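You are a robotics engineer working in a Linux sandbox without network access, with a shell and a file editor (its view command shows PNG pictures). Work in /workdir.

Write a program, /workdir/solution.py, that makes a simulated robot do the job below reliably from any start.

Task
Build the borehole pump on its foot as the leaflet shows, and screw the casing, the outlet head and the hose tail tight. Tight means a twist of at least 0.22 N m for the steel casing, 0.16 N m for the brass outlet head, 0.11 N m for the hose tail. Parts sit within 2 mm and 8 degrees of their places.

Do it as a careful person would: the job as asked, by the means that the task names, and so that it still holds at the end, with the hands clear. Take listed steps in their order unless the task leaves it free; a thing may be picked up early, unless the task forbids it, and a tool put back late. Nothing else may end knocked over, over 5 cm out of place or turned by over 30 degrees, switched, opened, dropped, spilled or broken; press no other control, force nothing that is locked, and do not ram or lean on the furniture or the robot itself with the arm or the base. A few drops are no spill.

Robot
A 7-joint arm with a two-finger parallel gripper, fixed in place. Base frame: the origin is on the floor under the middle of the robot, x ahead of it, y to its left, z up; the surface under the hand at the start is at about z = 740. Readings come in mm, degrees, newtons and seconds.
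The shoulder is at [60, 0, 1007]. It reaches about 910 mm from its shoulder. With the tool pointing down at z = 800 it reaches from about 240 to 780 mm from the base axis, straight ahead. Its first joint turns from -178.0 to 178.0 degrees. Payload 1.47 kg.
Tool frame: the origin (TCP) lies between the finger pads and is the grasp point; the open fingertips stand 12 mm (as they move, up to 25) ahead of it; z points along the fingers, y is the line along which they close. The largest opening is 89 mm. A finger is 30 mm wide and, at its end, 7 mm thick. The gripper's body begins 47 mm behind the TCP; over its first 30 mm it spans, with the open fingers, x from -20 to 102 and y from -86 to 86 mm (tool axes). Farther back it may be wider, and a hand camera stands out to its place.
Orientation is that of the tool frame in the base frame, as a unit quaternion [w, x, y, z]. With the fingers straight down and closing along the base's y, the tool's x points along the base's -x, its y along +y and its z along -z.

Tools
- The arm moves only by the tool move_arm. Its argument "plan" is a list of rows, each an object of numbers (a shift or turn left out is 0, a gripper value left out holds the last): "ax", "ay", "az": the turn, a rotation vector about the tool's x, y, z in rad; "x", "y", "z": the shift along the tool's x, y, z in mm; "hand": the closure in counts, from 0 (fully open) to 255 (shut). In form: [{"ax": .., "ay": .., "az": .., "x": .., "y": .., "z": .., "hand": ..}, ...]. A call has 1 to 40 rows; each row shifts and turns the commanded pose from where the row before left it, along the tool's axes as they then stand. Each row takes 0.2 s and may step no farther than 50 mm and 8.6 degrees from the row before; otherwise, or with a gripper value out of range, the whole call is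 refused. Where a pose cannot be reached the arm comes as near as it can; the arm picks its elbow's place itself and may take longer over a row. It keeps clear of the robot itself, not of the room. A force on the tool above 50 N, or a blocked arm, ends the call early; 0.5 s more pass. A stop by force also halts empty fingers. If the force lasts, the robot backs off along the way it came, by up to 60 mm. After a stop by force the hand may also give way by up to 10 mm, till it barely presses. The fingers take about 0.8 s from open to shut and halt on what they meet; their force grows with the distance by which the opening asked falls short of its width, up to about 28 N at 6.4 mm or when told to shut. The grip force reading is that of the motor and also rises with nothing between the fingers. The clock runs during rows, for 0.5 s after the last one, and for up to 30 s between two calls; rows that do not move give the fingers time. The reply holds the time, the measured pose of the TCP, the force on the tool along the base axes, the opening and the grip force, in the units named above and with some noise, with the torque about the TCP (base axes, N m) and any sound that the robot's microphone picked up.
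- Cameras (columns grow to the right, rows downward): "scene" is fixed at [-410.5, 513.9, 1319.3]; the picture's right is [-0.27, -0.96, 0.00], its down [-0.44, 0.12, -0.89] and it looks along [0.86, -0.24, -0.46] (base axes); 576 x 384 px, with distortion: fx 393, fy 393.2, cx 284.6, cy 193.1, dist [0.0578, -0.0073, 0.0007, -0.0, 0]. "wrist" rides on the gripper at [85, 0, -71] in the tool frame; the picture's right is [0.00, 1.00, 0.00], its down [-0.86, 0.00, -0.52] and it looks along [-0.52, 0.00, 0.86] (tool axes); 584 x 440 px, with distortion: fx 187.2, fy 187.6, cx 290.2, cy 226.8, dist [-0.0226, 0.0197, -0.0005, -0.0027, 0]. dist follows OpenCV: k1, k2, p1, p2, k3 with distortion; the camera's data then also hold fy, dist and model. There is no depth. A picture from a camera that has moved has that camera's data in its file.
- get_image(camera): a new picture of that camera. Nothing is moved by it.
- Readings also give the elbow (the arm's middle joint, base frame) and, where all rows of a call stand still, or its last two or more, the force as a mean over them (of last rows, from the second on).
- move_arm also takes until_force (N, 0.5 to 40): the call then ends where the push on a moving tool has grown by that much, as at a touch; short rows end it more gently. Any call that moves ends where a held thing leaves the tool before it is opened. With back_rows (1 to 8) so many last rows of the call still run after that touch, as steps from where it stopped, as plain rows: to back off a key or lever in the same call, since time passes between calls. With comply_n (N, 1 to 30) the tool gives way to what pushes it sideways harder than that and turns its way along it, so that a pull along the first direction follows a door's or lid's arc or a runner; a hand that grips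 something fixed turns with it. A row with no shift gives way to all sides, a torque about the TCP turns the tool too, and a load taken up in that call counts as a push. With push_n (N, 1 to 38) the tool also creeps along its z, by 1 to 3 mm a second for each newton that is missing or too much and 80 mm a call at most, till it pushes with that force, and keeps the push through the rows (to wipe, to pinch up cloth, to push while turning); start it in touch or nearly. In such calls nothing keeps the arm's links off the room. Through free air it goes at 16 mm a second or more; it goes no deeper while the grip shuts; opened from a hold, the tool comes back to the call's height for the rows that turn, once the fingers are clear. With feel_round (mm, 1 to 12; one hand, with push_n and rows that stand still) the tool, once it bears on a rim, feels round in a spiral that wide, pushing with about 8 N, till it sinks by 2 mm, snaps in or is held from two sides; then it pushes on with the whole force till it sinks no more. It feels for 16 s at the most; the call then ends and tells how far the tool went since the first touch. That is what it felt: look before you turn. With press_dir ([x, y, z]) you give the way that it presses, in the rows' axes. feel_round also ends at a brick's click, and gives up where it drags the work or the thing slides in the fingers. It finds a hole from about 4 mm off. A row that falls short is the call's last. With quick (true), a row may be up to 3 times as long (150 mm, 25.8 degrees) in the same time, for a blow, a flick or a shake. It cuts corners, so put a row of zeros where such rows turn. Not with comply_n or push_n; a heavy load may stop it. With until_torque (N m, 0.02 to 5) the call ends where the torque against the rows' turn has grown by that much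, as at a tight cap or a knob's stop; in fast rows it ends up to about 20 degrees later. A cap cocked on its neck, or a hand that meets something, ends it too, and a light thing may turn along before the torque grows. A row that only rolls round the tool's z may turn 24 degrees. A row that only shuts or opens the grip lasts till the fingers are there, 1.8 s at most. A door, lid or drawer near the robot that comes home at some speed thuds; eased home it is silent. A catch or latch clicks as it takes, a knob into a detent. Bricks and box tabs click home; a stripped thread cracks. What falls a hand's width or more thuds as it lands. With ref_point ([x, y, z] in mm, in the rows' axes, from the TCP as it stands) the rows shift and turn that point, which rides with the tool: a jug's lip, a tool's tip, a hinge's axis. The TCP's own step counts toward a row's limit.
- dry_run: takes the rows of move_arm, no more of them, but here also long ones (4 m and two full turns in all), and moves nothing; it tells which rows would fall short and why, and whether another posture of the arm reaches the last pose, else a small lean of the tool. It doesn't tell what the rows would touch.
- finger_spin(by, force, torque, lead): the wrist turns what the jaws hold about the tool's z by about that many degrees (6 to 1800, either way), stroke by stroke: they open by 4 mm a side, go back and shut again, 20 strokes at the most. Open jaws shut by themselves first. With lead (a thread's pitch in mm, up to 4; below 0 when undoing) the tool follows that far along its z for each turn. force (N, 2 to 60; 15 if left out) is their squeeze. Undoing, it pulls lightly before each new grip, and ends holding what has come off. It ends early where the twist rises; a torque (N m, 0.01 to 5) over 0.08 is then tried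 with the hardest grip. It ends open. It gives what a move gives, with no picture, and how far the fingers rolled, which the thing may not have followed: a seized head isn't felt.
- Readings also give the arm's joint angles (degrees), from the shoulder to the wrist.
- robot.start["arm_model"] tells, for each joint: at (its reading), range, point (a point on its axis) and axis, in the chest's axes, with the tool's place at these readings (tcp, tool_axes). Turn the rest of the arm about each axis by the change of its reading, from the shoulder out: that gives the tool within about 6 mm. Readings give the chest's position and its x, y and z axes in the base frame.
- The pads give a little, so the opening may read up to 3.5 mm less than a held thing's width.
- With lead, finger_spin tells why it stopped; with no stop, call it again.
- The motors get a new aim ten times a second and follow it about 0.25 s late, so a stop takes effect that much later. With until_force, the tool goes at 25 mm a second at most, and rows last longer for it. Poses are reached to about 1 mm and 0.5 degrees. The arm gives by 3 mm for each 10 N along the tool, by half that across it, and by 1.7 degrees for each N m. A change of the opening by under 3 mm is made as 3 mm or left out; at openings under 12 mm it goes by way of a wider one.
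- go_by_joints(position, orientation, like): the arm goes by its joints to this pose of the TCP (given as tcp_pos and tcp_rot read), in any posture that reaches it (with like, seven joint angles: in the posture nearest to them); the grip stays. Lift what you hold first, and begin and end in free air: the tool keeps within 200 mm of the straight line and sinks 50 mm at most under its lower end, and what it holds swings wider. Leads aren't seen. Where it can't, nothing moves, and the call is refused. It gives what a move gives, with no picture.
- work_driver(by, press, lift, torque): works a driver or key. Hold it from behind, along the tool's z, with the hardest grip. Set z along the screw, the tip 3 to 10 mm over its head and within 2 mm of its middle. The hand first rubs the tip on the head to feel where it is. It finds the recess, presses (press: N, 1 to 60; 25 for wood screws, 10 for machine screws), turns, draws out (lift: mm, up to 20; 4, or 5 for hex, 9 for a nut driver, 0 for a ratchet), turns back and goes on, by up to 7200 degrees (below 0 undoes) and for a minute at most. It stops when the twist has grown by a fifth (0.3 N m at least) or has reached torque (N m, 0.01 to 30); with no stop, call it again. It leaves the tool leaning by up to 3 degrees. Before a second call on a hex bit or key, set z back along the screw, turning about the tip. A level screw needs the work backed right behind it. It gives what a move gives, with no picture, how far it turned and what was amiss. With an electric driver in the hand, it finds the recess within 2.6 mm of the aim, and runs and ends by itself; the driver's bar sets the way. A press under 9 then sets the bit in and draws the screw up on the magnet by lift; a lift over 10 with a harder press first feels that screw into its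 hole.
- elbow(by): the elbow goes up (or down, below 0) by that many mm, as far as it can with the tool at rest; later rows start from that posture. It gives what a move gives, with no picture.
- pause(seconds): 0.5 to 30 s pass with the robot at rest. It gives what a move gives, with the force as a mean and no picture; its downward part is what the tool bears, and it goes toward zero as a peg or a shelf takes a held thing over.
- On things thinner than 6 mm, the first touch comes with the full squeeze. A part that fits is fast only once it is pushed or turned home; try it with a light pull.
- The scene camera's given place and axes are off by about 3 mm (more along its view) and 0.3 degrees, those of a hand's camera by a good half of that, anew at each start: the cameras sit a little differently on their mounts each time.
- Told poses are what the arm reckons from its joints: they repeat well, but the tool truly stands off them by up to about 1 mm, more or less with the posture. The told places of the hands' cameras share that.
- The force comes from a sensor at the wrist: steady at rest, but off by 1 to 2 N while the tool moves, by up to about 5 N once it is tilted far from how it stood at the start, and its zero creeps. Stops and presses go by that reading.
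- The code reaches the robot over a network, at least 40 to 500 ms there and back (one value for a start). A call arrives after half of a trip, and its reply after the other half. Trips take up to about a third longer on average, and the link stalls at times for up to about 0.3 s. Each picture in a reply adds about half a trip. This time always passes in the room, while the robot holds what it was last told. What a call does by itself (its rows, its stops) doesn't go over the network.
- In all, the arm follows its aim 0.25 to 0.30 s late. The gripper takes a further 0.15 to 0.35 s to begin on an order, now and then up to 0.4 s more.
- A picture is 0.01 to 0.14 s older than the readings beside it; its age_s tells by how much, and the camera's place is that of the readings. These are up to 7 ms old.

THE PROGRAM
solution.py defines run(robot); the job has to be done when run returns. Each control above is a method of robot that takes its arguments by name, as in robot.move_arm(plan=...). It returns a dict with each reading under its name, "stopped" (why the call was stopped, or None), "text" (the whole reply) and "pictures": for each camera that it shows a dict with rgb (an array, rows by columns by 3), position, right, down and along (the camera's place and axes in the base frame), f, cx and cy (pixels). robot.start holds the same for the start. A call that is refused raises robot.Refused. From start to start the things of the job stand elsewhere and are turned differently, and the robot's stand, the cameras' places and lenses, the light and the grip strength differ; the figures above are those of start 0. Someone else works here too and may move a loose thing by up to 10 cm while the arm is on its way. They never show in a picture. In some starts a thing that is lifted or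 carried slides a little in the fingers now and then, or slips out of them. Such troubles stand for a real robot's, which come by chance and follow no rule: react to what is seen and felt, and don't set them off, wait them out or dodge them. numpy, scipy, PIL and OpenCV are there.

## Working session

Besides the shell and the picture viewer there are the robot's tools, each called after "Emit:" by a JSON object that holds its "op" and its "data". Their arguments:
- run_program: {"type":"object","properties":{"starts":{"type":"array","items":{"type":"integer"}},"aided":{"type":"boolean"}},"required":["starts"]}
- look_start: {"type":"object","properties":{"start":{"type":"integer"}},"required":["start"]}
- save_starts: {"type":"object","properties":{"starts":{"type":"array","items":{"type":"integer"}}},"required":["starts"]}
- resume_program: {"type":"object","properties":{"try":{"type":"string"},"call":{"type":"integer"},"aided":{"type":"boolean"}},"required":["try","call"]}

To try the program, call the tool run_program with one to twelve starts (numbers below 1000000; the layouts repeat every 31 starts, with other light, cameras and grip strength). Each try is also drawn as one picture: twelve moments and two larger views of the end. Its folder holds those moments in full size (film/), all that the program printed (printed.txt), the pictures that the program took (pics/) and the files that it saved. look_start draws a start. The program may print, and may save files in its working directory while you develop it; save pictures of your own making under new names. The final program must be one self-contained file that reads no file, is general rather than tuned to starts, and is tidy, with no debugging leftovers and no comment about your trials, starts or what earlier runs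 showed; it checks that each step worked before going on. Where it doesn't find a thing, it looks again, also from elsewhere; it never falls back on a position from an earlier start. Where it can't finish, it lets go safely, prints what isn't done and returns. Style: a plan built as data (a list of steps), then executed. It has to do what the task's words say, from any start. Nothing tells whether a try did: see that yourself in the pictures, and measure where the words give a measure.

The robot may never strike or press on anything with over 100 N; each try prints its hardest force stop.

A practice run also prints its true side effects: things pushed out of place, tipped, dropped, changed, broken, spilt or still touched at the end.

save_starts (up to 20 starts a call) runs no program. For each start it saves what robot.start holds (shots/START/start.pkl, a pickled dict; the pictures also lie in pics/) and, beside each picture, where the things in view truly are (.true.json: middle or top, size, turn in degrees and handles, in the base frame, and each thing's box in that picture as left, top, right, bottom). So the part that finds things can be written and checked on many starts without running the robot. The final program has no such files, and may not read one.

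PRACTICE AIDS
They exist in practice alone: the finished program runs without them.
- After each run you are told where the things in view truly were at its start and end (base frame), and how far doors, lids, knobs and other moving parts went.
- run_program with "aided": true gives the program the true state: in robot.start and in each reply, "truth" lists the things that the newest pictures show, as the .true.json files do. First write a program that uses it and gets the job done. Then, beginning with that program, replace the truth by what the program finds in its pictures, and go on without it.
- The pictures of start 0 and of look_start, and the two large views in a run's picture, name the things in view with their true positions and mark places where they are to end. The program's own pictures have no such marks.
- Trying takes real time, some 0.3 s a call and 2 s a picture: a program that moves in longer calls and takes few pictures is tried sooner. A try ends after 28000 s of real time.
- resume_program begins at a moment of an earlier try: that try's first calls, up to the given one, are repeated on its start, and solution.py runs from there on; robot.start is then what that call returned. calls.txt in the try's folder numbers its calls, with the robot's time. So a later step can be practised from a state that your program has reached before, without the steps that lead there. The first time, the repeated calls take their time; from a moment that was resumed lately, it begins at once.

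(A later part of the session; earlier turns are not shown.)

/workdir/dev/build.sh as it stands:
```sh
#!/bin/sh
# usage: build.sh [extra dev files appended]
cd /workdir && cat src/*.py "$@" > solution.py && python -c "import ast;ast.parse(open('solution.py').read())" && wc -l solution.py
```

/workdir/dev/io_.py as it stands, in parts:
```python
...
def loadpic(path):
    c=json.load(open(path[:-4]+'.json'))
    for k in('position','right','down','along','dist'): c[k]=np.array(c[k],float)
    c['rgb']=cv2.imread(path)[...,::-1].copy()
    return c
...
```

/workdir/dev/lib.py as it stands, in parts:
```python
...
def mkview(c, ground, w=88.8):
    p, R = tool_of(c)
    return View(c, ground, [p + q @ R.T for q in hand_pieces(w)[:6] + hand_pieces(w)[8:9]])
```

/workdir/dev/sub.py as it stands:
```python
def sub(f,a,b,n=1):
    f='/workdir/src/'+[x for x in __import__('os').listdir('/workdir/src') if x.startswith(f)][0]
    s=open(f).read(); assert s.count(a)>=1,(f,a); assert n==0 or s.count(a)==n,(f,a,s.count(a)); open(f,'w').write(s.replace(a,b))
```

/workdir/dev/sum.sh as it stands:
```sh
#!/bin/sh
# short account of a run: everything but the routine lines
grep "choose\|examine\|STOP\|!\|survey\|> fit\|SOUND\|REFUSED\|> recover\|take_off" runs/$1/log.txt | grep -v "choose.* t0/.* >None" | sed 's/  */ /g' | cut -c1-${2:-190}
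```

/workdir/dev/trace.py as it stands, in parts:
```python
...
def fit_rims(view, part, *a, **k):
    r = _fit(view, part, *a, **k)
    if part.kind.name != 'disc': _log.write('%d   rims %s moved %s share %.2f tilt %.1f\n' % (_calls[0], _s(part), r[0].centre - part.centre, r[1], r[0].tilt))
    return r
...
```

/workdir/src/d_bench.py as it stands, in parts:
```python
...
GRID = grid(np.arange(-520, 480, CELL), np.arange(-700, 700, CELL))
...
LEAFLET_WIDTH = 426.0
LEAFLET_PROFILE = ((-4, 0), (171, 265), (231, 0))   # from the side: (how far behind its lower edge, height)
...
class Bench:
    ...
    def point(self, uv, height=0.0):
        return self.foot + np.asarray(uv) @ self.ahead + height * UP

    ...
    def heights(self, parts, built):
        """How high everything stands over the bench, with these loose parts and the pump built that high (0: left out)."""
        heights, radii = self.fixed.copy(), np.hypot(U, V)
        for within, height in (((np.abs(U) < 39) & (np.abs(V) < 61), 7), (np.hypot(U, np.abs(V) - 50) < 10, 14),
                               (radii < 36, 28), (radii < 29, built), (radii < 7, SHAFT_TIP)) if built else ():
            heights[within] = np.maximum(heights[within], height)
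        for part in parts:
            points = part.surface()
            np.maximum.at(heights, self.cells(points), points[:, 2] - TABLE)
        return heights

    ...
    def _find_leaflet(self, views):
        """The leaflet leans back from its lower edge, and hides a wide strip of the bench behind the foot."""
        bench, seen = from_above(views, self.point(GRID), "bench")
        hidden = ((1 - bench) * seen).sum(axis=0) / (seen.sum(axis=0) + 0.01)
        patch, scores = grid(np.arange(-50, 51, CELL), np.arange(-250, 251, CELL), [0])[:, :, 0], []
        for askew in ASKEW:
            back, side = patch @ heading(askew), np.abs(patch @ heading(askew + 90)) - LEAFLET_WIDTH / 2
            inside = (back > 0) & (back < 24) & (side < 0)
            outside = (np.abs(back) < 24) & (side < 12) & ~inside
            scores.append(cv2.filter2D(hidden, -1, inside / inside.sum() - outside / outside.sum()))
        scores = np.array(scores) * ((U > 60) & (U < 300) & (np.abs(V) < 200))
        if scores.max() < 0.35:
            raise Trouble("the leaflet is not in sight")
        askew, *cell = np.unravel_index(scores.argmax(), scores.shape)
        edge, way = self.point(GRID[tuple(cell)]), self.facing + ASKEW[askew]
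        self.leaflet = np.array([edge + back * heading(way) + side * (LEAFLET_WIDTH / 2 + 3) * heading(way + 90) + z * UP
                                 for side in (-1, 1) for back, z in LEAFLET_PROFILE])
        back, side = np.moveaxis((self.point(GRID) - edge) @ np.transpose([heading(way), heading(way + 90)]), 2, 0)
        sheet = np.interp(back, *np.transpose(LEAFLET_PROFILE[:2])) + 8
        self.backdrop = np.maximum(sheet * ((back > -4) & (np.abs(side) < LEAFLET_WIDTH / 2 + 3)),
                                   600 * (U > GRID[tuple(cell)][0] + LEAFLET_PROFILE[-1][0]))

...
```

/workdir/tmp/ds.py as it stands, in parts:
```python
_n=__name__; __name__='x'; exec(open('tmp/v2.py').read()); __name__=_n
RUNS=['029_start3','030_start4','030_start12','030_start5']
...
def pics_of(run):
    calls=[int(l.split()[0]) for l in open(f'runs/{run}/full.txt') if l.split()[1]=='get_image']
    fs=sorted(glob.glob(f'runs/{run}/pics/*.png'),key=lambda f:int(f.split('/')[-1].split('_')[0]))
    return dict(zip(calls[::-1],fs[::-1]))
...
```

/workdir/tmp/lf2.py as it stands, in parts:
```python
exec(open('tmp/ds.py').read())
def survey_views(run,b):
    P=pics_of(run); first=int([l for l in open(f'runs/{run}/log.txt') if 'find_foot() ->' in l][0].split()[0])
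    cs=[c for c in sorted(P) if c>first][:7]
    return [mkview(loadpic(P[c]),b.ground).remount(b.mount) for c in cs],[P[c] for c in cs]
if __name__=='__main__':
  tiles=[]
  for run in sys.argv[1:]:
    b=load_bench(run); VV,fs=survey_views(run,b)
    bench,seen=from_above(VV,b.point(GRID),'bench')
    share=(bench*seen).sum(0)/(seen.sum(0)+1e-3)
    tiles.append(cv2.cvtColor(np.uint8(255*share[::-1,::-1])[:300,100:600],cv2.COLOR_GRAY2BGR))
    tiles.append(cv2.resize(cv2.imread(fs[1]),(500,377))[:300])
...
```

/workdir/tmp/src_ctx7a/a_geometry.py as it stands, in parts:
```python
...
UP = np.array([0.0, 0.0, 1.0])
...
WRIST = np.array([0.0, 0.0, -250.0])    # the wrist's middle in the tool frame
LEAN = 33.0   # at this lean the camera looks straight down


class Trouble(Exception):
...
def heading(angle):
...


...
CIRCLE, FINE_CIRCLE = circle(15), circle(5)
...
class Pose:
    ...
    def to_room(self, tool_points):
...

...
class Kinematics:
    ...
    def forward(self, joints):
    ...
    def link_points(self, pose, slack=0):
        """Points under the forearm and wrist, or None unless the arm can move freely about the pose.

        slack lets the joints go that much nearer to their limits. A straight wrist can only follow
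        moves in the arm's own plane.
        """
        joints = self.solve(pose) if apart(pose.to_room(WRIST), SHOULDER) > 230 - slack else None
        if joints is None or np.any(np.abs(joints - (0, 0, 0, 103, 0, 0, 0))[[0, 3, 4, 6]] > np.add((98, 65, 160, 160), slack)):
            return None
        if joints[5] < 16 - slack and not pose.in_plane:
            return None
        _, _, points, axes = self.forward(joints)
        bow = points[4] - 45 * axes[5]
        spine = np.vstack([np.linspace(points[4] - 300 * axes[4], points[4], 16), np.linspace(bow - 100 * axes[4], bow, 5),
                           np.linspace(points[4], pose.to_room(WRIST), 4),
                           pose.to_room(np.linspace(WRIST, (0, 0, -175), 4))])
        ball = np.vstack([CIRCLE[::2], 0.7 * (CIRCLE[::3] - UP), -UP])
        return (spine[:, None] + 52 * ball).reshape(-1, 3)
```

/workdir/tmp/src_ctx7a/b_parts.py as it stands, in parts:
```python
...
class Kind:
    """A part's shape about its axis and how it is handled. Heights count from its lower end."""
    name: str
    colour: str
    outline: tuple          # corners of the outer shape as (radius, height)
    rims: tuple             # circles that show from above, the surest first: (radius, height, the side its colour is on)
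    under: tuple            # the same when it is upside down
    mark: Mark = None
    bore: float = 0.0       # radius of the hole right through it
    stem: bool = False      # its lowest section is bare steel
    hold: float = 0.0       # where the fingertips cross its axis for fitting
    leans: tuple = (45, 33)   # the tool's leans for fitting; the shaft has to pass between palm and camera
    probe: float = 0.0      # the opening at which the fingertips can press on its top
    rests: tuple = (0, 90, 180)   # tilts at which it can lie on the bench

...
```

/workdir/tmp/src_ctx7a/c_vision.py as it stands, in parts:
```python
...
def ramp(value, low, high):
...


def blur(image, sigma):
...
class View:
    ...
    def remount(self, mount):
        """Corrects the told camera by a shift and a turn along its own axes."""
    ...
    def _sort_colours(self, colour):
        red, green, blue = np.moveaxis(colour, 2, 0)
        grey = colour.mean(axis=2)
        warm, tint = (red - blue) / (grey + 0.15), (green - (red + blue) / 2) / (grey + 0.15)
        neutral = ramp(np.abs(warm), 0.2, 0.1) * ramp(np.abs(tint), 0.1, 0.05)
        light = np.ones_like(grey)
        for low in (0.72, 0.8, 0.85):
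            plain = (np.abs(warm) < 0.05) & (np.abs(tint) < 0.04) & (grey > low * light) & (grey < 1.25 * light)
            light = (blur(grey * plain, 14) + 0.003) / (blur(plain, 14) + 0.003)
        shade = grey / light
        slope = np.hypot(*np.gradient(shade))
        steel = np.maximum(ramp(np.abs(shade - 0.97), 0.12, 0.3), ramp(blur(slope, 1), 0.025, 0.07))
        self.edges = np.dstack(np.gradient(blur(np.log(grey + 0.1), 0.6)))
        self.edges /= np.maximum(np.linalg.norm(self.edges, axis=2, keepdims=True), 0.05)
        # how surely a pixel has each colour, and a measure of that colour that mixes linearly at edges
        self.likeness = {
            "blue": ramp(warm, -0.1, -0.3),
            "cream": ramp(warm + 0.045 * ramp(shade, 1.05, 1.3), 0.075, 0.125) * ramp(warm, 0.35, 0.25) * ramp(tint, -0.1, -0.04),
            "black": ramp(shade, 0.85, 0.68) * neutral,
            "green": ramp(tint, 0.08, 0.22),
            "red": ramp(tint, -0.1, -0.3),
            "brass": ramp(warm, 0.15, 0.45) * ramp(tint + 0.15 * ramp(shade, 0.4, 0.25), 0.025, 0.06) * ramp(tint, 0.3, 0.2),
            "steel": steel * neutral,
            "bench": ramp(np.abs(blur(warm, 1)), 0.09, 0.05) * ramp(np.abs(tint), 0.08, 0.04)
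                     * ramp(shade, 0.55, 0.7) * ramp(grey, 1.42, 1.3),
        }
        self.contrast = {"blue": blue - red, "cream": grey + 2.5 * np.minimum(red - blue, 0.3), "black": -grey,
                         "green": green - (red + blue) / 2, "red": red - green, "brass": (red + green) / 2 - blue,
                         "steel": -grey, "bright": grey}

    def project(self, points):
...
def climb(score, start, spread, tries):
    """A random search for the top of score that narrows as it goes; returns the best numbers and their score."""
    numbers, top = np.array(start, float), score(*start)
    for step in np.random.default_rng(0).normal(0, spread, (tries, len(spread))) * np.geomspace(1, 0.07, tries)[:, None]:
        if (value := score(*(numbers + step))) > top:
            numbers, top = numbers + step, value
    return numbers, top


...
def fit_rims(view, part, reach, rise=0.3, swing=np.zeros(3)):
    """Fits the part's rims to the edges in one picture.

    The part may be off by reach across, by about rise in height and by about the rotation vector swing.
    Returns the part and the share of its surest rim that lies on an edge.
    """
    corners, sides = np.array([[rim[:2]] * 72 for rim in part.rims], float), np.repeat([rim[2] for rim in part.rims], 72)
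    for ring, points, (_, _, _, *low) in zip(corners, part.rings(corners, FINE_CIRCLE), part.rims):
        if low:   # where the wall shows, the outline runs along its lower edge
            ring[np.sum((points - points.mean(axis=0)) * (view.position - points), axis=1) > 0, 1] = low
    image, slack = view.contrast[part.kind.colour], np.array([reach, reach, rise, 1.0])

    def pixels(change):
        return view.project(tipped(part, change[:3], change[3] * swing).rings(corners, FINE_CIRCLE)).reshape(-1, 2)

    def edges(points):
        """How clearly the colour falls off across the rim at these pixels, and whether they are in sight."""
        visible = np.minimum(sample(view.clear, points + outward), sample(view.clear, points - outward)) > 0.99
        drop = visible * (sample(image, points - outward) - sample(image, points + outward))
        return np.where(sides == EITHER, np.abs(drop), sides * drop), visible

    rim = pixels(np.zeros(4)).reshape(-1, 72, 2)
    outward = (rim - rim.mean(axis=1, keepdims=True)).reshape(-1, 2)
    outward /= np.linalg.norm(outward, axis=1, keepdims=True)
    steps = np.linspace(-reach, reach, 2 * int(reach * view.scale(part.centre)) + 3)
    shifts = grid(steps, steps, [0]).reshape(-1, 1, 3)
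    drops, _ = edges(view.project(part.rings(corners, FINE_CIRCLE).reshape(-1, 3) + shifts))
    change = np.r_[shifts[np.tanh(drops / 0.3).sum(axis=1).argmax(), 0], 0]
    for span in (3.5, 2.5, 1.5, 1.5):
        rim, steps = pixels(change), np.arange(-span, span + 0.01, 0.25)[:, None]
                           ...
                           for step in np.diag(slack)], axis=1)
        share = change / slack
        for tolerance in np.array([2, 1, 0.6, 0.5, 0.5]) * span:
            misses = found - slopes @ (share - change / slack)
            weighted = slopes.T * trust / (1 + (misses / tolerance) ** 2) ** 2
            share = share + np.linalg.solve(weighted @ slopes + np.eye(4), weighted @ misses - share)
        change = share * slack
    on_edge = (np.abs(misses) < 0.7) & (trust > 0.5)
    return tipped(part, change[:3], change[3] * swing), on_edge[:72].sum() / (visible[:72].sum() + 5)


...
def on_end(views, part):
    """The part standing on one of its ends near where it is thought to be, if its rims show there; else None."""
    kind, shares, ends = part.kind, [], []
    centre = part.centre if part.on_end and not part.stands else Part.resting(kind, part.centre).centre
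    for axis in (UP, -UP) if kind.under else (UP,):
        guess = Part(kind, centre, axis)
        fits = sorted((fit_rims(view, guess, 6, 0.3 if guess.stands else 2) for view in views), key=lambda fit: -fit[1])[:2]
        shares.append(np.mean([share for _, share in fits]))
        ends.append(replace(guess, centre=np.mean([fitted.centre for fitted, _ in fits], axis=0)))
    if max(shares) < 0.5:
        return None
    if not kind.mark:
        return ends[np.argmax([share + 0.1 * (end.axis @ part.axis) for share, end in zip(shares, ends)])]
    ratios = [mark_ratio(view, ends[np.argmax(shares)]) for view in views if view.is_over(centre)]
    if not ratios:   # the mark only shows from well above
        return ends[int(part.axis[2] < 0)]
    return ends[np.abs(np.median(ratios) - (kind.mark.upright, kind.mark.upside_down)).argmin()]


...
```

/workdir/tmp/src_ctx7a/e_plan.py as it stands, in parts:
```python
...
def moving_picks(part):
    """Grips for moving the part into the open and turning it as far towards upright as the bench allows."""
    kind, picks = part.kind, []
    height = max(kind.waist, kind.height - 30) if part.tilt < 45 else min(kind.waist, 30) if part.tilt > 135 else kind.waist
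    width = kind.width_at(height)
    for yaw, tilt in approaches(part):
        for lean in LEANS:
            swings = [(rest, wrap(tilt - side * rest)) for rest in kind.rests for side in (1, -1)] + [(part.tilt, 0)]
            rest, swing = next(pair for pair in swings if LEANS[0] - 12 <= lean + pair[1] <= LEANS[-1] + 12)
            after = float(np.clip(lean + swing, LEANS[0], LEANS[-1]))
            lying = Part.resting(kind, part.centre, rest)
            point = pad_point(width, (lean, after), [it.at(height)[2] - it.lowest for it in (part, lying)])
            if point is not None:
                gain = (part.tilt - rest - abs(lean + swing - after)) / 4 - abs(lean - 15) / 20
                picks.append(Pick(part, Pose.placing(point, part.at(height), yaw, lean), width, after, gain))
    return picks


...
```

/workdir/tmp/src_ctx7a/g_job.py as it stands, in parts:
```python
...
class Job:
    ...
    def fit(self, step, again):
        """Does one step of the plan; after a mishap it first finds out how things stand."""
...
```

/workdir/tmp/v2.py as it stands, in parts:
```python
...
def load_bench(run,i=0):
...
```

```bash
cd /workdir && python - <<'E'
exec(open('dev/sub.py').read())
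sub('a','''        if joints is None or np.any(np.abs(joints - (0, 0, 0, 103, 0, 0, 0))[[0, 3, 4, 6]] > np.add((98, 65, 160, 160), slack)):
            return None
        if joints[5] < 16 - slack and not pose.in_plane:
            return None
        _, _, points, axes = self.forward(joints)
        bow = points[4] - 45 * axes[5]
        spine = np.vstack([np.linspace(points[4] - 300 * axes[4], points[4], 16), np.linspace(bow - 100 * axes[4], bow, 5),
                           np.linspace(points[4], pose.to_room(WRIST), 4),
''','''        if joints is None or any(not low - slack <= joints[index] <= high + slack for index, low, high in FREE_RANGES):
            return None
        if joints[5] < 16 - slack and not pose.in_plane:
            return None
        _, _, points, axes = self.forward(joints)
        end, bow = points[4], points[4] - 45 * axes[5]   # the forearm's end, and where it bows out beside the wrist
        spine = np.vstack([np.linspace(end - 300 * axes[4], end, 16), np.linspace(bow - 100 * axes[4], bow, 5),
                           np.linspace(end, pose.to_room(WRIST), 4),
''')
sub('a','''LEAN = 33.0   # at this lean the camera looks straight down
''','''LEAN = 33.0                             # at this lean the camera looks straight down
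FREE_RANGES = ((0, -98, 98), (3, 38, 168), (4, -160, 160), (6, -160, 160))   # (joint, from, to) for the arm at work
''')
sub('b','''    rims: tuple             # circles that show from above, the surest first: (radius, height, the side its colour is on)
''','''    rims: tuple             # circles that show from above, the surest first: (radius, height, its colour's side),
                            # and the height of the wall's lower edge where that makes the outline
''')
sub('c','''            "cream": ramp(warm + 0.045 * ramp(shade, 1.05, 1.3), 0.075, 0.125) * ramp(warm, 0.35, 0.25) * ramp(tint, -0.1, -0.04),
''','''            "cream": (ramp(warm + 0.045 * ramp(shade, 1.05, 1.3), 0.075, 0.125) * ramp(warm, 0.35, 0.25)
                      * ramp(tint, -0.1, -0.04)),
''')
sub('c','''            "brass": ramp(warm, 0.15, 0.45) * ramp(tint + 0.15 * ramp(shade, 0.4, 0.25), 0.025, 0.06) * ramp(tint, 0.3, 0.2),
''','''            "brass": (ramp(warm, 0.15, 0.45) * ramp(tint + 0.15 * ramp(shade, 0.4, 0.25), 0.025, 0.06)
                      * ramp(tint, 0.3, 0.2)),
''')
sub('c','''            "bench": ramp(np.abs(blur(warm, 1)), 0.09, 0.05) * ramp(np.abs(tint), 0.08, 0.04)
                     * ramp(shade, 0.55, 0.7) * ramp(grey, 1.42, 1.3),
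''','''            "bench": (ramp(np.abs(blur(warm, 1)), 0.09, 0.05) * ramp(np.abs(tint), 0.08, 0.04)
                      * ramp(shade, 0.55, 0.7) * ramp(grey, 1.42, 1.3)),
''')
sub('c','''    for step in np.random.default_rng(0).normal(0, spread, (tries, len(spread))) * np.geomspace(1, 0.07, tries)[:, None]:
''','''    steps = np.random.default_rng(0).normal(0, spread, (tries, len(spread)))
    for step in steps * np.geomspace(1, 0.07, tries)[:, None]:
''')
sub('c','''    corners, sides = np.array([[rim[:2]] * 72 for rim in part.rims], float), np.repeat([rim[2] for rim in part.rims], 72)
''','''    count = len(FINE_CIRCLE)
    corners = np.array([[rim[:2]] * count for rim in part.rims], float)
    sides = np.repeat([rim[2] for rim in part.rims], count)
''')
sub('c','.reshape(-1, 72, 2)','.reshape(-1, count, 2)')
sub('c','on_edge[:72].sum() / (visible[:72].sum() + 5)','on_edge[:count].sum() / (visible[:count].sum() + 5)')
sub('c','''        fits = sorted((fit_rims(view, guess, 6, 0.3 if guess.stands else 2) for view in views), key=lambda fit: -fit[1])[:2]
''','''        fits = [fit_rims(view, guess, reach=6, rise=0.3 if guess.stands else 2) for view in views]
        fits = sorted(fits, key=lambda fit: -fit[1])[:2]
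''')
sub('d','''"""How high everything stands over the bench, with these loose parts and the pump built that high (0: left out)."""''',
 '''"""A map of heights over the bench, with these loose parts and the pump built that high (0: left out)."""''')
sub('d','''        self.leaflet = np.array([edge + back * heading(way) + side * (LEAFLET_WIDTH / 2 + 3) * heading(way + 90) + z * UP
                                 for side in (-1, 1) for back, z in LEAFLET_PROFILE])
        back, side = np.moveaxis((self.point(GRID) - edge) @ np.transpose([heading(way), heading(way + 90)]), 2, 0)
        sheet = np.interp(back, *np.transpose(LEAFLET_PROFILE[:2])) + 8
        self.backdrop = np.maximum(sheet * ((back > -4) & (np.abs(side) < LEAFLET_WIDTH / 2 + 3)),
''','''        axes, half = np.array([heading(way), heading(way + 90), UP]), LEAFLET_WIDTH / 2 + 3
        self.leaflet = edge + np.array([(back, y, z) for y in (-half, half) for back, z in LEAFLET_PROFILE]) @ axes
        back, side, _ = np.moveaxis((self.point(GRID) - edge) @ axes.T, 2, 0)
        sheet = np.interp(back, *np.transpose(LEAFLET_PROFILE[:2])) + 8
        self.backdrop = np.maximum(sheet * ((back > -4) & (np.abs(side) < half)),
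''')
sub('e','''    kind, picks = part.kind, []
    height = max(kind.waist, kind.height - 30) if part.tilt < 45 else min(kind.waist, 30) if part.tilt > 135 else kind.waist
''','''    kind, picks, height = part.kind, [], part.kind.waist
    if not 45 <= part.tilt <= 135:   # a tall part on end is taken near its top
        height = max(height, kind.height - 30) if part.tilt < 45 else min(height, 30)
''')
E
awk 'length>120{print FILENAME":"FNR": "$0}' src/*.py; dev/build.sh dev/trace.py; cat tmp/mock.sh; timeout 500 sh tmp/mock.sh 2>&1 | tail -8
```

```text
1808 solution.py
export OMP_NUM_THREADS=1 OPENBLAS_NUM_THREADS=1
python tmp/mock.py $(seq 0 2 30) > tmp/m0.txt 2>&1 & python tmp/mock.py $(seq 1 2 29) > tmp/m1.txt 2>&1; wait; cat tmp/m0.txt tmp/m1.txt | cut -c1-420
15 16 19s impe room 14 roll 0 lean 0>0.0
17 16 20s casi room 22 roll 0 lean 57>57.0
19 16 16s 
21 16 16s 
23 16 18s impe room 14 roll 50 lean 0>0.0; impe room 4 roll 56 lean 57>57.0
25 16 16s 
27 16 22s impe room 14 roll -43 lean 15>15.0; casi room 22 roll -54 lean 15>15.0
29 16 16s 
```

```bash
cd /workdir && cat tmp/m0.txt tmp/m1.txt | awk '$2!=16' | head
```

```text
(no output)
```

Emit:
{"op": "run_program", "data": {"starts": [100,200,201,202,203,204,205,206,207,208,209,210], "aided": true}}

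```text
start 100: the program ran to its end; ended at 1212 s after 501 calls; force stops 0; side effects: none; picture: runs/041_start100/film.png
truly, at the start (base frame, mm): blue intake screen middle [378.0, 269.0, 751.0], turned 48.0 degrees; cream impeller middle [255.0, 409.0, 746.0], turned -179.0 degrees; black diffuser middle [491.0, 113.0, 751.0], turned -30.0 degrees; cream impeller middle [150.0, 444.0, 746.0], turned -123.0 degrees; black diffuser middle [781.0, 152.0, 751.0], turned -139.0 degrees; cream impeller middle [187.0, 500.0, 746.0], turned 70.0 degrees; black diffuser middle [530.0, 209.0, 751.0], turned -39.0 degrees; cream impeller middle [325.0, 442.0, 746.0], turned -50.0 degrees; black diffuser middle [528.0, 413.0, 751.0], turned -25.0 degrees; cream impeller middle [393.0, 725.0, 746.0], turned 4.0 degrees; black diffuser middle [659.0, 150.0, 751.0], turned -91.0 degrees; green shaft guide middle [567.0, 326.0, 755.0], turned 30.0 degrees; red poppet middle [337.0, 346.0, 755.0], turned 39.0 degrees; steel casing middle [580.0, 57.0, 812.0], turned 60.0 degrees; brass outlet head middle [627.0, 238.0, 758.0], turned -55.0 degrees; hose tail middle [404.0, 464.0, 763.0], turned 118.0 degrees
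truly, at the end (base frame, mm): blue intake screen middle [445.0, 360.0, 779.0], turned 51.0 degrees; steel casing middle [445.0, 361.0, 864.0], turned 99.0 degrees; brass outlet head middle [445.0, 361.0, 948.0], turned -29.0 degrees; hose tail middle [445.0, 361.0, 980.0], turned 114.0 degrees; leaflet middle [620.0, 537.0, 873.0], turned -45.0 degrees; small drilled block middle [301.0, 562.0, 751.0], turned -45.0 degrees
leaflet [618. 538.]
Trouble fitting the poppet: the fingers did not close on the poppet
The pump is built, and its three threads are tight.
calls 501 real 1121 s

start 200: the program ran to its end; ended at 1340 s after 525 calls; force stops 0; side effects: none; picture: runs/041_start200/film.png
truly, at the start (base frame, mm): blue intake screen middle [611.0, 415.0, 751.0], turned 177.0 degrees; cream impeller middle [390.0, 412.0, 746.0], turned 136.0 degrees; black diffuser middle [525.0, 226.0, 751.0], turned -32.0 degrees; cream impeller middle [221.0, 489.0, 746.0], turned 135.0 degrees; black diffuser middle [681.0, 86.0, 751.0], turned 130.0 degrees; cream impeller middle [485.0, 558.0, 746.0], turned -3.0 degrees; black diffuser middle [508.0, 101.0, 751.0], turned 175.0 degrees; cream impeller middle [334.0, 472.0, 746.0], turned 38.0 degrees; black diffuser middle [423.0, 263.0, 751.0], turned -176.0 degrees; cream impeller middle [370.0, 656.0, 746.0], turned 41.0 degrees; black diffuser middle [534.0, 478.0, 751.0], turned -135.0 degrees; green shaft guide middle [638.0, 167.0, 755.0], turned 122.0 degrees; red poppet middle [239.0, 559.0, 755.0], turned -67.0 degrees; steel casing middle [847.0, 195.0, 812.0], turned -176.0 degrees; brass outlet head middle [740.0, 176.0, 758.0], turned 55.0 degrees; hose tail middle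 [359.0, 310.0, 763.0], turned -18.0 degrees
truly, at the end (base frame, mm): blue intake screen middle [516.0, 361.0, 779.0], turned 154.0 degrees; steel casing middle [516.0, 361.0, 864.0], turned -145.0 degrees; brass outlet head middle [516.0, 361.0, 948.0], turned 98.0 degrees; hose tail middle [516.0, 361.0, 980.0], turned -20.0 degrees; leaflet middle [703.0, 547.0, 873.0], turned -45.0 degrees; small drilled block middle [371.0, 562.0, 751.0], turned -45.0 degrees
leaflet [701. 546.]
Trouble fitting the diffuser: the fingers did not close on the diffuser
The pump is built, and its three threads are tight.
calls 525 real 1206 s

start 201: the program ran to its end; ended at 1740 s after 732 calls; force stops 0; side effects: none; picture: runs/041_start201/film.png
truly, at the start (base frame, mm): blue intake screen middle [311.0, 688.0, 751.0], turned -62.0 degrees; cream impeller middle [189.0, 480.0, 746.0], turned 135.0 degrees; black diffuser middle [380.0, 215.0, 751.0], turned -158.0 degrees; cream impeller middle [212.0, 545.0, 746.0], turned -20.0 degrees; black diffuser middle [595.0, 297.0, 751.0], turned 146.0 degrees; cream impeller middle [343.0, 497.0, 746.0], turned 5.0 degrees; black diffuser middle [604.0, 171.0, 751.0], turned -93.0 degrees; cream impeller middle [287.0, 449.0, 746.0], turned -126.0 degrees; black diffuser middle [503.0, 142.0, 751.0], turned -112.0 degrees; cream impeller middle [425.0, 479.0, 746.0], turned -62.0 degrees; black diffuser middle [502.0, 436.0, 751.0], turned 31.0 degrees; green shaft guide middle [297.0, 285.0, 755.0], turned 101.0 degrees; red poppet middle [499.0, 345.0, 755.0], turned -124.0 degrees; steel casing middle [491.0, 263.0, 812.0], turned 163.0 degrees; brass outlet head middle [746.0,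 199.0, 758.0], turned 166.0 degrees; hose tail middle [378.0, 334.0, 763.0], turned -119.0 degrees
truly, at the end (base frame, mm): blue intake screen middle [410.0, 396.0, 779.0], turned -70.0 degrees; steel casing middle [410.0, 396.0, 864.0], turned -172.0 degrees; brass outlet head middle [410.0, 396.0, 948.0], turned -143.0 degrees; hose tail middle [410.0, 396.0, 980.0], turned -50.0 degrees; leaflet middle [587.0, 562.0, 873.0], turned -43.0 degrees; small drilled block middle [265.0, 598.0, 751.0], turned -45.0 degrees
leaflet [584. 562.]
Trouble fitting the hose tail: stopped in row 7: the held thing left the tool; the commanded pose is now the measured one
Trouble fitting the hose tail: stopped in row 5: the held thing left the tool; the commanded pose is now the measured one
The pump is built, and its three threads are tight.
calls 732 real 1414 s

start 202: the program ran to its end; ended at 1510 s after 566 calls; force stops 0; side effects: none; picture: runs/041_start202/film.png
truly, at the start (base frame, mm): blue intake screen middle [499.0, 374.0, 751.0], turned 55.0 degrees; cream impeller middle [593.0, 264.0, 746.0], turned -135.0 degrees; black diffuser middle [312.0, 365.0, 751.0], turned 107.0 degrees; cream impeller middle [433.0, 612.0, 746.0], turned 171.0 degrees; black diffuser middle [475.0, 80.0, 751.0], turned -89.0 degrees; cream impeller middle [241.0, 259.0, 746.0], turned -9.0 degrees; black diffuser middle [575.0, 32.0, 751.0], turned -99.0 degrees; cream impeller middle [398.0, 321.0, 746.0], turned 130.0 degrees; black diffuser middle [320.0, 223.0, 751.0], turned 2.0 degrees; cream impeller middle [545.0, 154.0, 746.0], turned 118.0 degrees; black diffuser middle [641.0, -54.0, 751.0], turned 38.0 degrees; green shaft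 guide middle [862.0, 220.0, 755.0], turned 158.0 degrees; red poppet middle [220.0, 461.0, 755.0], turned -79.0 degrees; steel casing middle [780.0, 58.0, 812.0], turned -13.0 degrees; brass outlet head middle [693.0, 115.0, 758.0], turned -99.0 degrees; hose tail middle [179.0, 370.0, 763.0], turned 18.0 degrees
truly, at the end (base frame, mm): blue intake screen middle [480.0, 254.0, 779.0], turned 56.0 degrees; steel casing middle [481.0, 255.0, 864.0], turned 10.0 degrees; brass outlet head middle [481.0, 255.0, 948.0], turned -70.0 degrees; hose tail middle [481.0, 255.0, 980.0], turned -6.0 degrees; leaflet middle [676.0, 425.0, 873.0], turned -43.0 degrees; small drilled block middle [336.0, 456.0, 751.0], turned -45.0 degrees
leaflet [676. 427.]
Trouble fitting the impeller: the fingers did not close on the impeller
The pump is built, and its three threads are tight.
calls 566 real 1440 s

start 203: the program ran to its end; ended at 1117 s after 444 calls; force stops 0; side effects: none; picture: runs/041_start203/film.png
truly, at the start (base frame, mm): blue intake screen middle [477.0, 510.0, 751.0], turned -133.0 degrees; cream impeller middle [392.0, 334.0, 746.0], turned -92.0 degrees; black diffuser middle [287.0, 371.0, 751.0], turned 123.0 degrees; cream impeller middle [210.0, 525.0, 746.0], turned 95.0 degrees; black diffuser middle [690.0, 303.0, 751.0], turned 44.0 degrees; cream impeller middle [261.0, 574.0, 746.0], turned -143.0 degrees; black diffuser middle [647.0, 360.0, 751.0], turned -144.0 degrees; cream impeller middle [492.0, 275.0, 746.0], turned -88.0 degrees; black diffuser middle [613.0, 35.0, 751.0], turned 38.0 degrees; cream impeller middle [460.0, 660.0, 746.0], turned 123.0 degrees; black diffuser middle [412.0, 234.0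, 751.0], turned -169.0 degrees; green shaft guide middle [575.0, 227.0, 755.0], turned -22.0 degrees; red poppet middle [334.0, 427.0, 755.0], turned 107.0 degrees; steel casing middle [899.0, 291.0, 812.0], turned 42.0 degrees; brass outlet head middle [870.0, 131.0, 758.0], turned 26.0 degrees; hose tail middle [549.0, 473.0, 763.0], turned -127.0 degrees
truly, at the end (base frame, mm): blue intake screen middle [517.0, 360.0, 779.0], turned -176.0 degrees; steel casing middle [516.0, 361.0, 864.0], turned 102.0 degrees; brass outlet head middle [516.0, 361.0, 948.0], turned 55.0 degrees; hose tail middle [516.0, 361.0, 980.0], turned -114.0 degrees; leaflet middle [721.0, 522.0, 873.0], turned -44.0 degrees; small drilled block middle [371.0, 562.0, 751.0], turned -45.0 degrees
leaflet [722. 523.]
The pump is built, and its three threads are tight.
calls 444 real 1005 s

start 204: the program ran to its end; ended at 1302 s after 571 calls; force stops 0; side effects: none; picture: runs/041_start204/film.png
truly, at the start (base frame, mm): blue intake screen middle [400.0, 421.0, 751.0], turned -98.0 degrees; cream impeller middle [429.0, 131.0, 746.0], turned 74.0 degrees; black diffuser middle [614.0, 272.0, 751.0], turned -92.0 degrees; cream impeller middle [304.0, 335.0, 745.0], turned -64.0 degrees; black diffuser middle [486.0, 81.0, 751.0], turned 137.0 degrees; cream impeller middle [501.0, 332.0, 746.0], turned -106.0 degrees; black diffuser middle [838.0, 273.0, 751.0], turned -141.0 degrees; cream impeller middle [373.0, 535.0, 746.0], turned -39.0 degrees; black diffuser middle [822.0, 134.0, 751.0], turned -134.0 degrees; cream impeller middle [384.0, 200.0, 746.0], turned -129.0 degrees; black diffuser middle [565.0, -14.0, 751.0], turned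 -63.0 degrees; green shaft guide middle [645.0, 18.0, 755.0], turned -138.0 degrees; red poppet middle [224.0, 275.0, 755.0], turned 93.0 degrees; steel casing middle [697.0, 132.0, 812.0], turned -48.0 degrees; brass outlet head middle [610.0, 151.0, 758.0], turned -45.0 degrees; hose tail middle [332.0, 350.0, 751.0], turned 51.0 degrees
truly, at the end (base frame, mm): blue intake screen middle [446.0, 290.0, 779.0], turned -162.0 degrees; steel casing middle [445.0, 290.0, 864.0], turned -34.0 degrees; brass outlet head middle [445.0, 290.0, 948.0], turned -16.0 degrees; hose tail middle [445.0, 290.0, 980.0], turned 29.0 degrees; leaflet middle [632.0, 476.0, 873.0], turned -45.0 degrees; small drilled block middle [301.0, 491.0, 751.0], turned -45.0 degrees
leaflet [632. 477.]
The pump is built, and its three threads are tight.
calls 571 real 1182 s

start 205: the program ran to its end; ended at 1187 s after 439 calls; force stops 0; side effects: none; picture: runs/041_start205/film.png
truly, at the start (base frame, mm): blue intake screen middle [572.0, 383.0, 751.0], turned 35.0 degrees; cream impeller middle [436.0, 236.0, 746.0], turned 63.0 degrees; black diffuser middle [385.0, 170.0, 751.0], turned 33.0 degrees; cream impeller middle [331.0, 233.0, 746.0], turned -43.0 degrees; black diffuser middle [833.0, 50.0, 751.0], turned -176.0 degrees; cream impeller middle [576.0, 160.0, 746.0], turned -157.0 degrees; black diffuser middle [715.0, 78.0, 751.0], turned -23.0 degrees; cream impeller middle [346.0, 355.0, 746.0], turned 114.0 degrees; black diffuser middle [629.0, 98.0, 751.0], turned 138.0 degrees; cream impeller middle [422.0, 325.0, 746.0], turned -171.0 degrees; black diffuser middle [617.0, 301.0, 751.0], turned -170.0 degrees; green shaft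 guide middle [702.0, 214.0, 755.0], turned 170.0 degrees; red poppet middle [445.0, 547.0, 755.0], turned 65.0 degrees; steel casing middle [571.0, 7.0, 812.0], turned -13.0 degrees; brass outlet head middle [494.0, 126.0, 758.0], turned -52.0 degrees; hose tail middle [313.0, 457.0, 763.0], turned 109.0 degrees
truly, at the end (base frame, mm): blue intake screen middle [551.0, 254.0, 779.0], turned 37.0 degrees; steel casing middle [552.0, 255.0, 864.0], turned 22.0 degrees; brass outlet head middle [552.0, 255.0, 948.0], turned -33.0 degrees; hose tail middle [552.0, 255.0, 980.0], turned 136.0 degrees; leaflet middle [736.0, 442.0, 873.0], turned -46.0 degrees; small drilled block middle [407.0, 456.0, 751.0], turned -45.0 degrees
leaflet [736. 443.]
The pump is built, and its three threads are tight.
calls 439 real 1002 s

start 206: the program ran to its end; ended at 1215 s after 459 calls; force stops 0; side effects: none; picture: runs/041_start206/film.png
truly, at the start (base frame, mm): blue intake screen middle [619.0, -160.0, 751.0], turned 100.0 degrees; cream impeller middle [397.0, 2.0, 746.0], turned -94.0 degrees; black diffuser middle [382.0, -325.0, 751.0], turned 89.0 degrees; cream impeller middle [432.0, -196.0, 746.0], turned -50.0 degrees; black diffuser middle [415.0, -405.0, 751.0], turned 176.0 degrees; cream impeller middle [738.0, 124.0, 746.0], turned -27.0 degrees; black diffuser middle [339.0, -191.0, 751.0], turned -11.0 degrees; cream impeller middle [360.0, -114.0, 746.0], turned 165.0 degrees; black diffuser middle [483.0, -318.0, 751.0], turned 89.0 degrees; cream impeller middle [391.0, 149.0, 746.0], turned 111.0 degrees; black diffuser middle [713.0, -432.0, 751.0], turned -10.0 degrees; green shaft guide middle [539.0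, -471.0, 755.0], turned -169.0 degrees; red poppet middle [405.0, -29.0, 758.0], turned 30.0 degrees; steel casing middle [560.0, -566.0, 812.0], turned 61.0 degrees; brass outlet head middle [597.0, -283.0, 758.0], turned 10.0 degrees; hose tail middle [487.0, 65.0, 763.0], turned -62.0 degrees
truly, at the end (base frame, mm): blue intake screen middle [520.0, -160.0, 779.0], turned 127.0 degrees; steel casing middle [520.0, -160.0, 864.0], turned 106.0 degrees; brass outlet head middle [520.0, -160.0, 948.0], turned 24.0 degrees; hose tail middle [520.0, -160.0, 980.0], turned -87.0 degrees; leaflet middle [774.0, -160.0, 873.0], turned -90.0 degrees; small drilled block middle [560.0, 85.0, 751.0], turned -90.0 degrees
leaflet [ 774. -159.]
The pump is built, and its three threads are tight.
calls 459 real 1043 s

start 207: the program ran to its end; ended at 1019 s after 426 calls; force stops 0; side effects: none; picture: runs/041_start207/film.png
truly, at the start (base frame, mm): blue intake screen middle [576.0, 423.0, 751.0], turned -133.0 degrees; cream impeller middle [420.0, 668.0, 746.0], turned -7.0 degrees; black diffuser middle [475.0, 220.0, 751.0], turned -118.0 degrees; cream impeller middle [329.0, 460.0, 746.0], turned 45.0 degrees; black diffuser middle [685.0, 168.0, 751.0], turned 155.0 degrees; cream impeller middle [465.0, 447.0, 746.0], turned -180.0 degrees; black diffuser middle [320.0, 287.0, 751.0], turned 83.0 degrees; cream impeller middle [393.0, 377.0, 746.0], turned 41.0 degrees; black diffuser middle [611.0, 222.0, 751.0], turned -19.0 degrees; cream impeller middle [239.0, 480.0, 746.0], turned -55.0 degrees; black diffuser middle [796.0, 67.0, 751.0], turned -166.0 degrees; green shaft guide middle [505.0, 109.0, 755.0],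 turned -6.0 degrees; red poppet middle [308.0, 398.0, 755.0], turned 49.0 degrees; steel casing middle [745.0, 267.0, 812.0], turned -24.0 degrees; brass outlet head middle [616.0, 29.0, 758.0], turned 35.0 degrees; hose tail middle [503.0, 535.0, 763.0], turned -7.0 degrees
truly, at the end (base frame, mm): blue intake screen middle [552.0, 326.0, 779.0], turned -99.0 degrees; steel casing middle [552.0, 325.0, 864.0], turned -13.0 degrees; brass outlet head middle [552.0, 325.0, 948.0], turned 73.0 degrees; hose tail middle [552.0, 325.0, 980.0], turned -47.0 degrees; leaflet middle [711.0, 525.0, 873.0], turned -46.0 degrees; small drilled block middle [407.0, 527.0, 751.0], turned -45.0 degrees
leaflet [710. 526.]
The pump is built, and its three threads are tight.
calls 426 real 1008 s

start 208: the program ran to its end; ended at 1109 s after 445 calls; force stops 0; side effects: none; picture: runs/041_start208/film.png
truly, at the start (base frame, mm): blue intake screen middle [354.0, 341.0, 751.0], turned 118.0 degrees; cream impeller middle [365.0, 215.0, 746.0], turned 144.0 degrees; black diffuser middle [584.0, 71.0, 751.0], turned 149.0 degrees; cream impeller middle [239.0, 312.0, 746.0], turned 150.0 degrees; black diffuser middle [394.0, 121.0, 751.0], turned 168.0 degrees; cream impeller middle [510.0, 521.0, 746.0], turned -33.0 degrees; black diffuser middle [554.0, -32.0, 751.0], turned -63.0 degrees; cream impeller middle [290.0, 446.0, 746.0], turned 63.0 degrees; black diffuser middle [685.0, 79.0, 751.0], turned -30.0 degrees; cream impeller middle [467.0, 186.0, 746.0], turned -57.0 degrees; black diffuser middle [882.0, 51.0, 751.0], turned 11.0 degrees; green shaft guide middle [639.0, 167.0, 755.0], turned -96.0 degrees; red poppet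 middle [513.0, 383.0, 755.0], turned -166.0 degrees; steel casing middle [610.0, 325.0, 812.0], turned -26.0 degrees; brass outlet head middle [701.0, -85.0, 758.0], turned -130.0 degrees; hose tail middle [453.0, 264.0, 763.0], turned -93.0 degrees
truly, at the end (base frame, mm): blue intake screen middle [551.0, 255.0, 779.0], turned 96.0 degrees; steel casing middle [552.0, 255.0, 864.0], turned 8.0 degrees; brass outlet head middle [552.0, 255.0, 948.0], turned -87.0 degrees; hose tail middle [552.0, 255.0, 980.0], turned -96.0 degrees; leaflet middle [777.0, 376.0, 873.0], turned -44.0 degrees; small drilled block middle [407.0, 456.0, 751.0], turned -45.0 degrees
leaflet [776. 374.]
The pump is built, and its three threads are tight.
calls 445 real 1008 s

start 209: the program ran to its end; ended at 1047 s after 426 calls; force stops 0; side effects: none; picture: runs/041_start209/film.png
truly, at the start (base frame, mm): blue intake screen middle [671.0, 285.0, 751.0], turned -79.0 degrees; cream impeller middle [590.0, 333.0, 746.0], turned 180.0 degrees; black diffuser middle [623.0, -67.0, 751.0], turned 106.0 degrees; cream impeller middle [659.0, 207.0, 746.0], turned 110.0 degrees; black diffuser middle [543.0, 24.0, 751.0], turned -80.0 degrees; cream impeller middle [474.0, 536.0, 746.0], turned 92.0 degrees; black diffuser middle [671.0, 20.0, 751.0], turned -92.0 degrees; cream impeller middle [510.0, 256.0, 746.0], turned -46.0 degrees; black diffuser middle [409.0, -109.0, 751.0], turned -18.0 degrees; cream impeller middle [420.0, 95.0, 746.0], turned -148.0 degrees; black diffuser middle [404.0, 288.0, 751.0], turned 154.0 degrees; green shaft guide middle [484.0, -58.0, 755.0], turned -174.0 degrees; red poppet middle [480.0, 376.0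, 755.0], turned 106.0 degrees; steel casing middle [771.0, -75.0, 812.0], turned 147.0 degrees; brass outlet head middle [605.0, -232.0, 758.0], turned -166.0 degrees; hose tail middle [387.0, 432.0, 763.0], turned -109.0 degrees
truly, at the end (base frame, mm): blue intake screen middle [570.0, 190.0, 779.0], turned -73.0 degrees; steel casing middle [570.0, 190.0, 864.0], turned 168.0 degrees; brass outlet head middle [570.0, 190.0, 948.0], turned -117.0 degrees; hose tail middle [570.0, 190.0, 980.0], turned -135.0 degrees; leaflet middle [825.0, 192.0, 873.0], turned -91.0 degrees; small drilled block middle [610.0, 435.0, 751.0], turned -90.0 degrees
leaflet [826. 194.]
The pump is built, and its three threads are tight.
calls 426 real 1044 s

start 210: the program ran to its end; ended at 1296 s after 553 calls; force stops 0; side effects: none; picture: runs/041_start210/film.png
truly, at the start (base frame, mm): blue intake screen middle [545.0, 412.0, 751.0], turned 31.0 degrees; cream impeller middle [513.0, 158.0, 746.0], turned -13.0 degrees; black diffuser middle [687.0, -34.0, 751.0], turned -20.0 degrees; cream impeller middle [485.0, 327.0, 746.0], turned -125.0 degrees; black diffuser middle [536.0, 68.0, 751.0], turned -112.0 degrees; cream impeller middle [321.0, 294.0, 746.0], turned 70.0 degrees; black diffuser middle [767.0, 58.0, 751.0], turned -42.0 degrees; cream impeller middle [326.0, 512.0, 746.0], turned 105.0 degrees; black diffuser middle [631.0, 319.0, 751.0], turned 24.0 degrees; cream impeller middle [387.0, 260.0, 746.0], turned -91.0 degrees; black diffuser middle [656.0, 238.0, 751.0], turned -40.0 degrees; green shaft guide middle [621.0, 102.0, 755.0], turned 126.0 degrees; red poppet middle [434.0, 202.0, 755.0], turned -161.0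 degrees; steel casing middle [913.0, 226.0, 812.0], turned 116.0 degrees; brass outlet head middle [700.0, 165.0, 758.0], turned -7.0 degrees; hose tail middle [416.0, 321.0, 763.0], turned -150.0 degrees
truly, at the end (base frame, mm): blue intake screen middle [551.0, 255.0, 779.0], turned 36.0 degrees; steel casing middle [552.0, 255.0, 864.0], turned 167.0 degrees; brass outlet head middle [552.0, 255.0, 948.0], turned 12.0 degrees; hose tail middle [552.0, 255.0, 980.0], turned -161.0 degrees; leaflet middle [725.0, 446.0, 873.0], turned -44.0 degrees; small drilled block middle [407.0, 456.0, 751.0], turned -45.0 degrees
leaflet [724. 447.]
Trouble fitting the intake screen: the fingers did not close on the intake screen
The pump is built, and its three threads are tight.
calls 553 real 1141 s
```

```bash
cd /workdir; cp -r src tmp/src_ctx7b; python tmp/st.py 039 041 | tail -20; for d in runs/039* runs/040* runs/041*; do grep -o "leant[^|]*\|blocked[^|]*\|thud[^|]*\|crack[^|]*\|touch[^|]\{0,50\}" $d/full.txt | sort | uniq -c | sed "s|^|$d|" | cut -c1-150; done | head -20; grep -h "REFUSED\|STOP" runs/039*/log.txt runs/040*/log.txt runs/041*/log.txt | sed 's/^[0-9]* *//; s/row [0-9]*/row/' | cut -c1-140 | sort | uniq -c | sort -rn | head; dev/sum.sh 041_start201 150 | tail -22
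```

```text
039_start161 328 poppet [9.0, 'feel', -3.0] 176.50
041_start207 89 intake screen [20.5, 'feel', -3.0] 28.78
intake screen  n 18 short [-3.  -3.  -3.  -3.  20.5] gauge [28.1 28.1 28.5 29.  29.3] share [0.85 0.87 0.89]
impeller       n 90 short [-3. -3. -3. -3. -3.] gauge [ 66.6  67.  104.9 143.  143.2] share [0.52 0.63 0.7 ]
diffuser       n 90 short [-3.  -3.  -3.  -3.   0.5] gauge [ 63.6  63.9 101.9 139.9 140.2] share [0.58 0.64 0.7 ]
shaft guide    n 18 short [-3. -3. -3. -3. -3.] gauge [158.5 158.6 158.8 159.1 159.3] share [0.72 0.86 0.88]
poppet         n 18 short [-3. -3. -3. -3.  9.] gauge [175.7 176.  176.4 176.6 176.7] share [0.68 0.69 0.74]
casing         n 18 short [-3.  -3.  -3.  -0.6  0.5] gauge [55.7 55.8 56.1 56.3 56.6] share [0.76 0.8  0.84]
outlet head    n 18 short [-3. -3. -3. -3. -3.] gauge [194.5 194.6 194.8 195.  195.2] share [0.82 0.82 0.85]
hose tail      n 18 short [-3.  -3.  -3.  -2.9 -1.4] gauge [220.8 221.1 221.2 221.5 221.8] share [0.58 0.62 0.74]
runs/039_start161      1 touch: [-2.6, 0.2, -0.3]
runs/041_start201      1 thud 
runs/041_start207      1 touch: [-1.1, -0.2, -22.5] 
     81 STOP move_arm stopped in row: the torque grew by the amount asked; the commanded pose is now the measured one
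     81 STOP finger_spin the twist at the wrist rose to the torque asked for
      5 STOP finger_spin it has come off its thread and is still held
      2 STOP move_arm stopped in row: the held thing left the tool; the commanded pose is now the measured one
      1 STOP move_arm stopped in row: it sank and bears again, or is held from two sides; the commanded pose is now the measured one
      1 REFUSED go_by_joints {'position': [592.5445040124042, 253.37643385526513, 1095.0], 'like': [13.120544720600167, 4.6994147633038885, 0.001007
      1 REFUSED go_by_joints {'position': [381.19769416312727, 411.84149799469765, 1095.0], 'like': [66.36490801704453, -7.695336150411818, -0.00061
499 ! fit: Trouble('stopped in row 7: the held thing left the tool; the commanded pose is now the measured one')
499 > fit (hose tail@217)
499 > recover (hose tail@217)
547 examine(tail[458.2 303.3 751.7] t95/-129) -> tail[455.2 306. 751.7] t95/-133 [('ose tail', [456.0, 308.0, 751.0], -41.0, 90)]
547 survey() -> None 1 parts (tail[455.2 306. 751.7] t95/-133)
547 choose(hose tail) -> tail[455.2 306. 751.7] t95/-133 P[461. 312.2 769.4] y47 l0.0 r9 >0.0 
577 examine(tail[257.8 446.1 752.1] t95/-39) -> tail[257.2 447.5 751.7] t95/-36 [('ose tail', [257.0, 448.0, 751.0], 51.0, 90)]
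577 choose(hose tail) -> tail[257.2 447.5 751.7] t95/-36 P[252.6 450.8 770.3] y144 l15.0 r85 >15.0 
607 examine(tail[549.8 326.1 752.8] t95/-71) -> tail[551.1 325.6 751.7] t95/-70 [('ose tail', [550.0, 327.0, 751.0], 16.0, 90)]
607 choose(hose tail) -> tail[551.1 325.6 751.7] t95/-70 P[553. 320.6 771.9] y-70 l-33.0 r-89 >57.0 
616 STOP move_arm stopped in row 5: the held thing left the tool; the commanded pose is now the measured one
616 ! carry: Trouble('stopped in row 5: the held thing left the tool; the commanded pose is now the measured one')
616 ! set_aside: Trouble('stopped in row 5: the held thing left the tool; the commanded pose is now the measured one')
616 ! fit: Trouble('stopped in row 5: the held thing left the tool; the commanded pose is now the measured one')
616 > fit (hose tail@217)
616 > recover (hose tail@217)
665 examine(tail[546.5 318. 751.7] t95/-94) -> tail[550.1 318.4 751.7] t95/-88 [('ose tail', [550.0, 321.0, 751.0], 95.0, 90)]
665 survey() -> None 1 parts (tail[550.1 318.4 751.7] t95/-88)
665 choose(hose tail) -> tail[550.1 318.4 751.7] t95/-88 P[550.4 309.8 768.3] y92 l57.0 r80 >-33.0 
697 examine(tail[257.8 446.1 765.9] t5/-39) -> tail[258.8 445.7 763. ] t0/0 [('ose tail', [259.0, 447.0, 763.0], -39.0, 0)]
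721 STOP finger_spin the twist at the wrist rose to the torque asked for
723 STOP move_arm stopped in row 4: the torque grew by the amount asked; the commanded pose is now the measured one
```

```bash
cd /workdir; ls pics tmp/*leaf* 2>/dev/null | head -20; python - <<'E'
exec(open('tmp/ds.py').read().replace("__name__='x'","__name__='x'")) if False else None
E
cat > tmp/t5.py <<'E'
_m=__name__; __name__='x'; exec(open('tmp/lf2.py').read()); __name__=_m
# rectify the leaflet from the close views of several runs
acc=0; W=0
for run in ['041_start205','041_start207','041_start209','041_start210','041_start208']:
    b=load_bench(run); L=b.leaflet; P=pics_of(run)
    s,t=np.meshgrid(np.linspace(0,1,1300),np.linspace(0,1,960))
    pts=(L[4]*(1-s[...,None])+L[1]*s[...,None])*(1-t[...,None])+(L[3]*(1-s[...,None])+L[0]*s[...,None])*t[...,None]+np.array([*heading(b.facing)[:2]*4,0])
    bestv=None
    for c,f in P.items():
        if 'wrist' not in f: continue
        pic=loadpic(f); p=pic['position']; mid=pts[480,650]
        d=np.linalg.norm(p-mid); cos=(mid-p)@pic['along']/d
        sc=cos**2/d
        if bestv is None or sc>bestv[0]: bestv=(sc,f,pic)
    print(run,bestv[:2])
    v=mkview(bestv[2],b.ground).remount(b.mount)
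    cv2.imwrite(f'tmp/lf_{run}.png',cv2.remap(np.ascontiguousarray(bestv[2]['rgb'][...,::-1]),v.project(pts).astype(np.float32),None,cv2.INTER_CUBIC))
E
ls tmp/*.png | head -40
```

```text
tmp/leaf.png

pics:
tmp/a.png
tmp/all_scene0.png
tmp/all_scene1.png
tmp/all_scene2.png
tmp/all_wrist0.png
tmp/all_wrist1.png
tmp/all_wrist2.png
tmp/b.png
tmp/leaf.png
tmp/odd.png
tmp/parts.png
tmp/s0_scene.png
tmp/s0_wrist.png
tmp/s1_scene.png
tmp/s1_wrist.png
```

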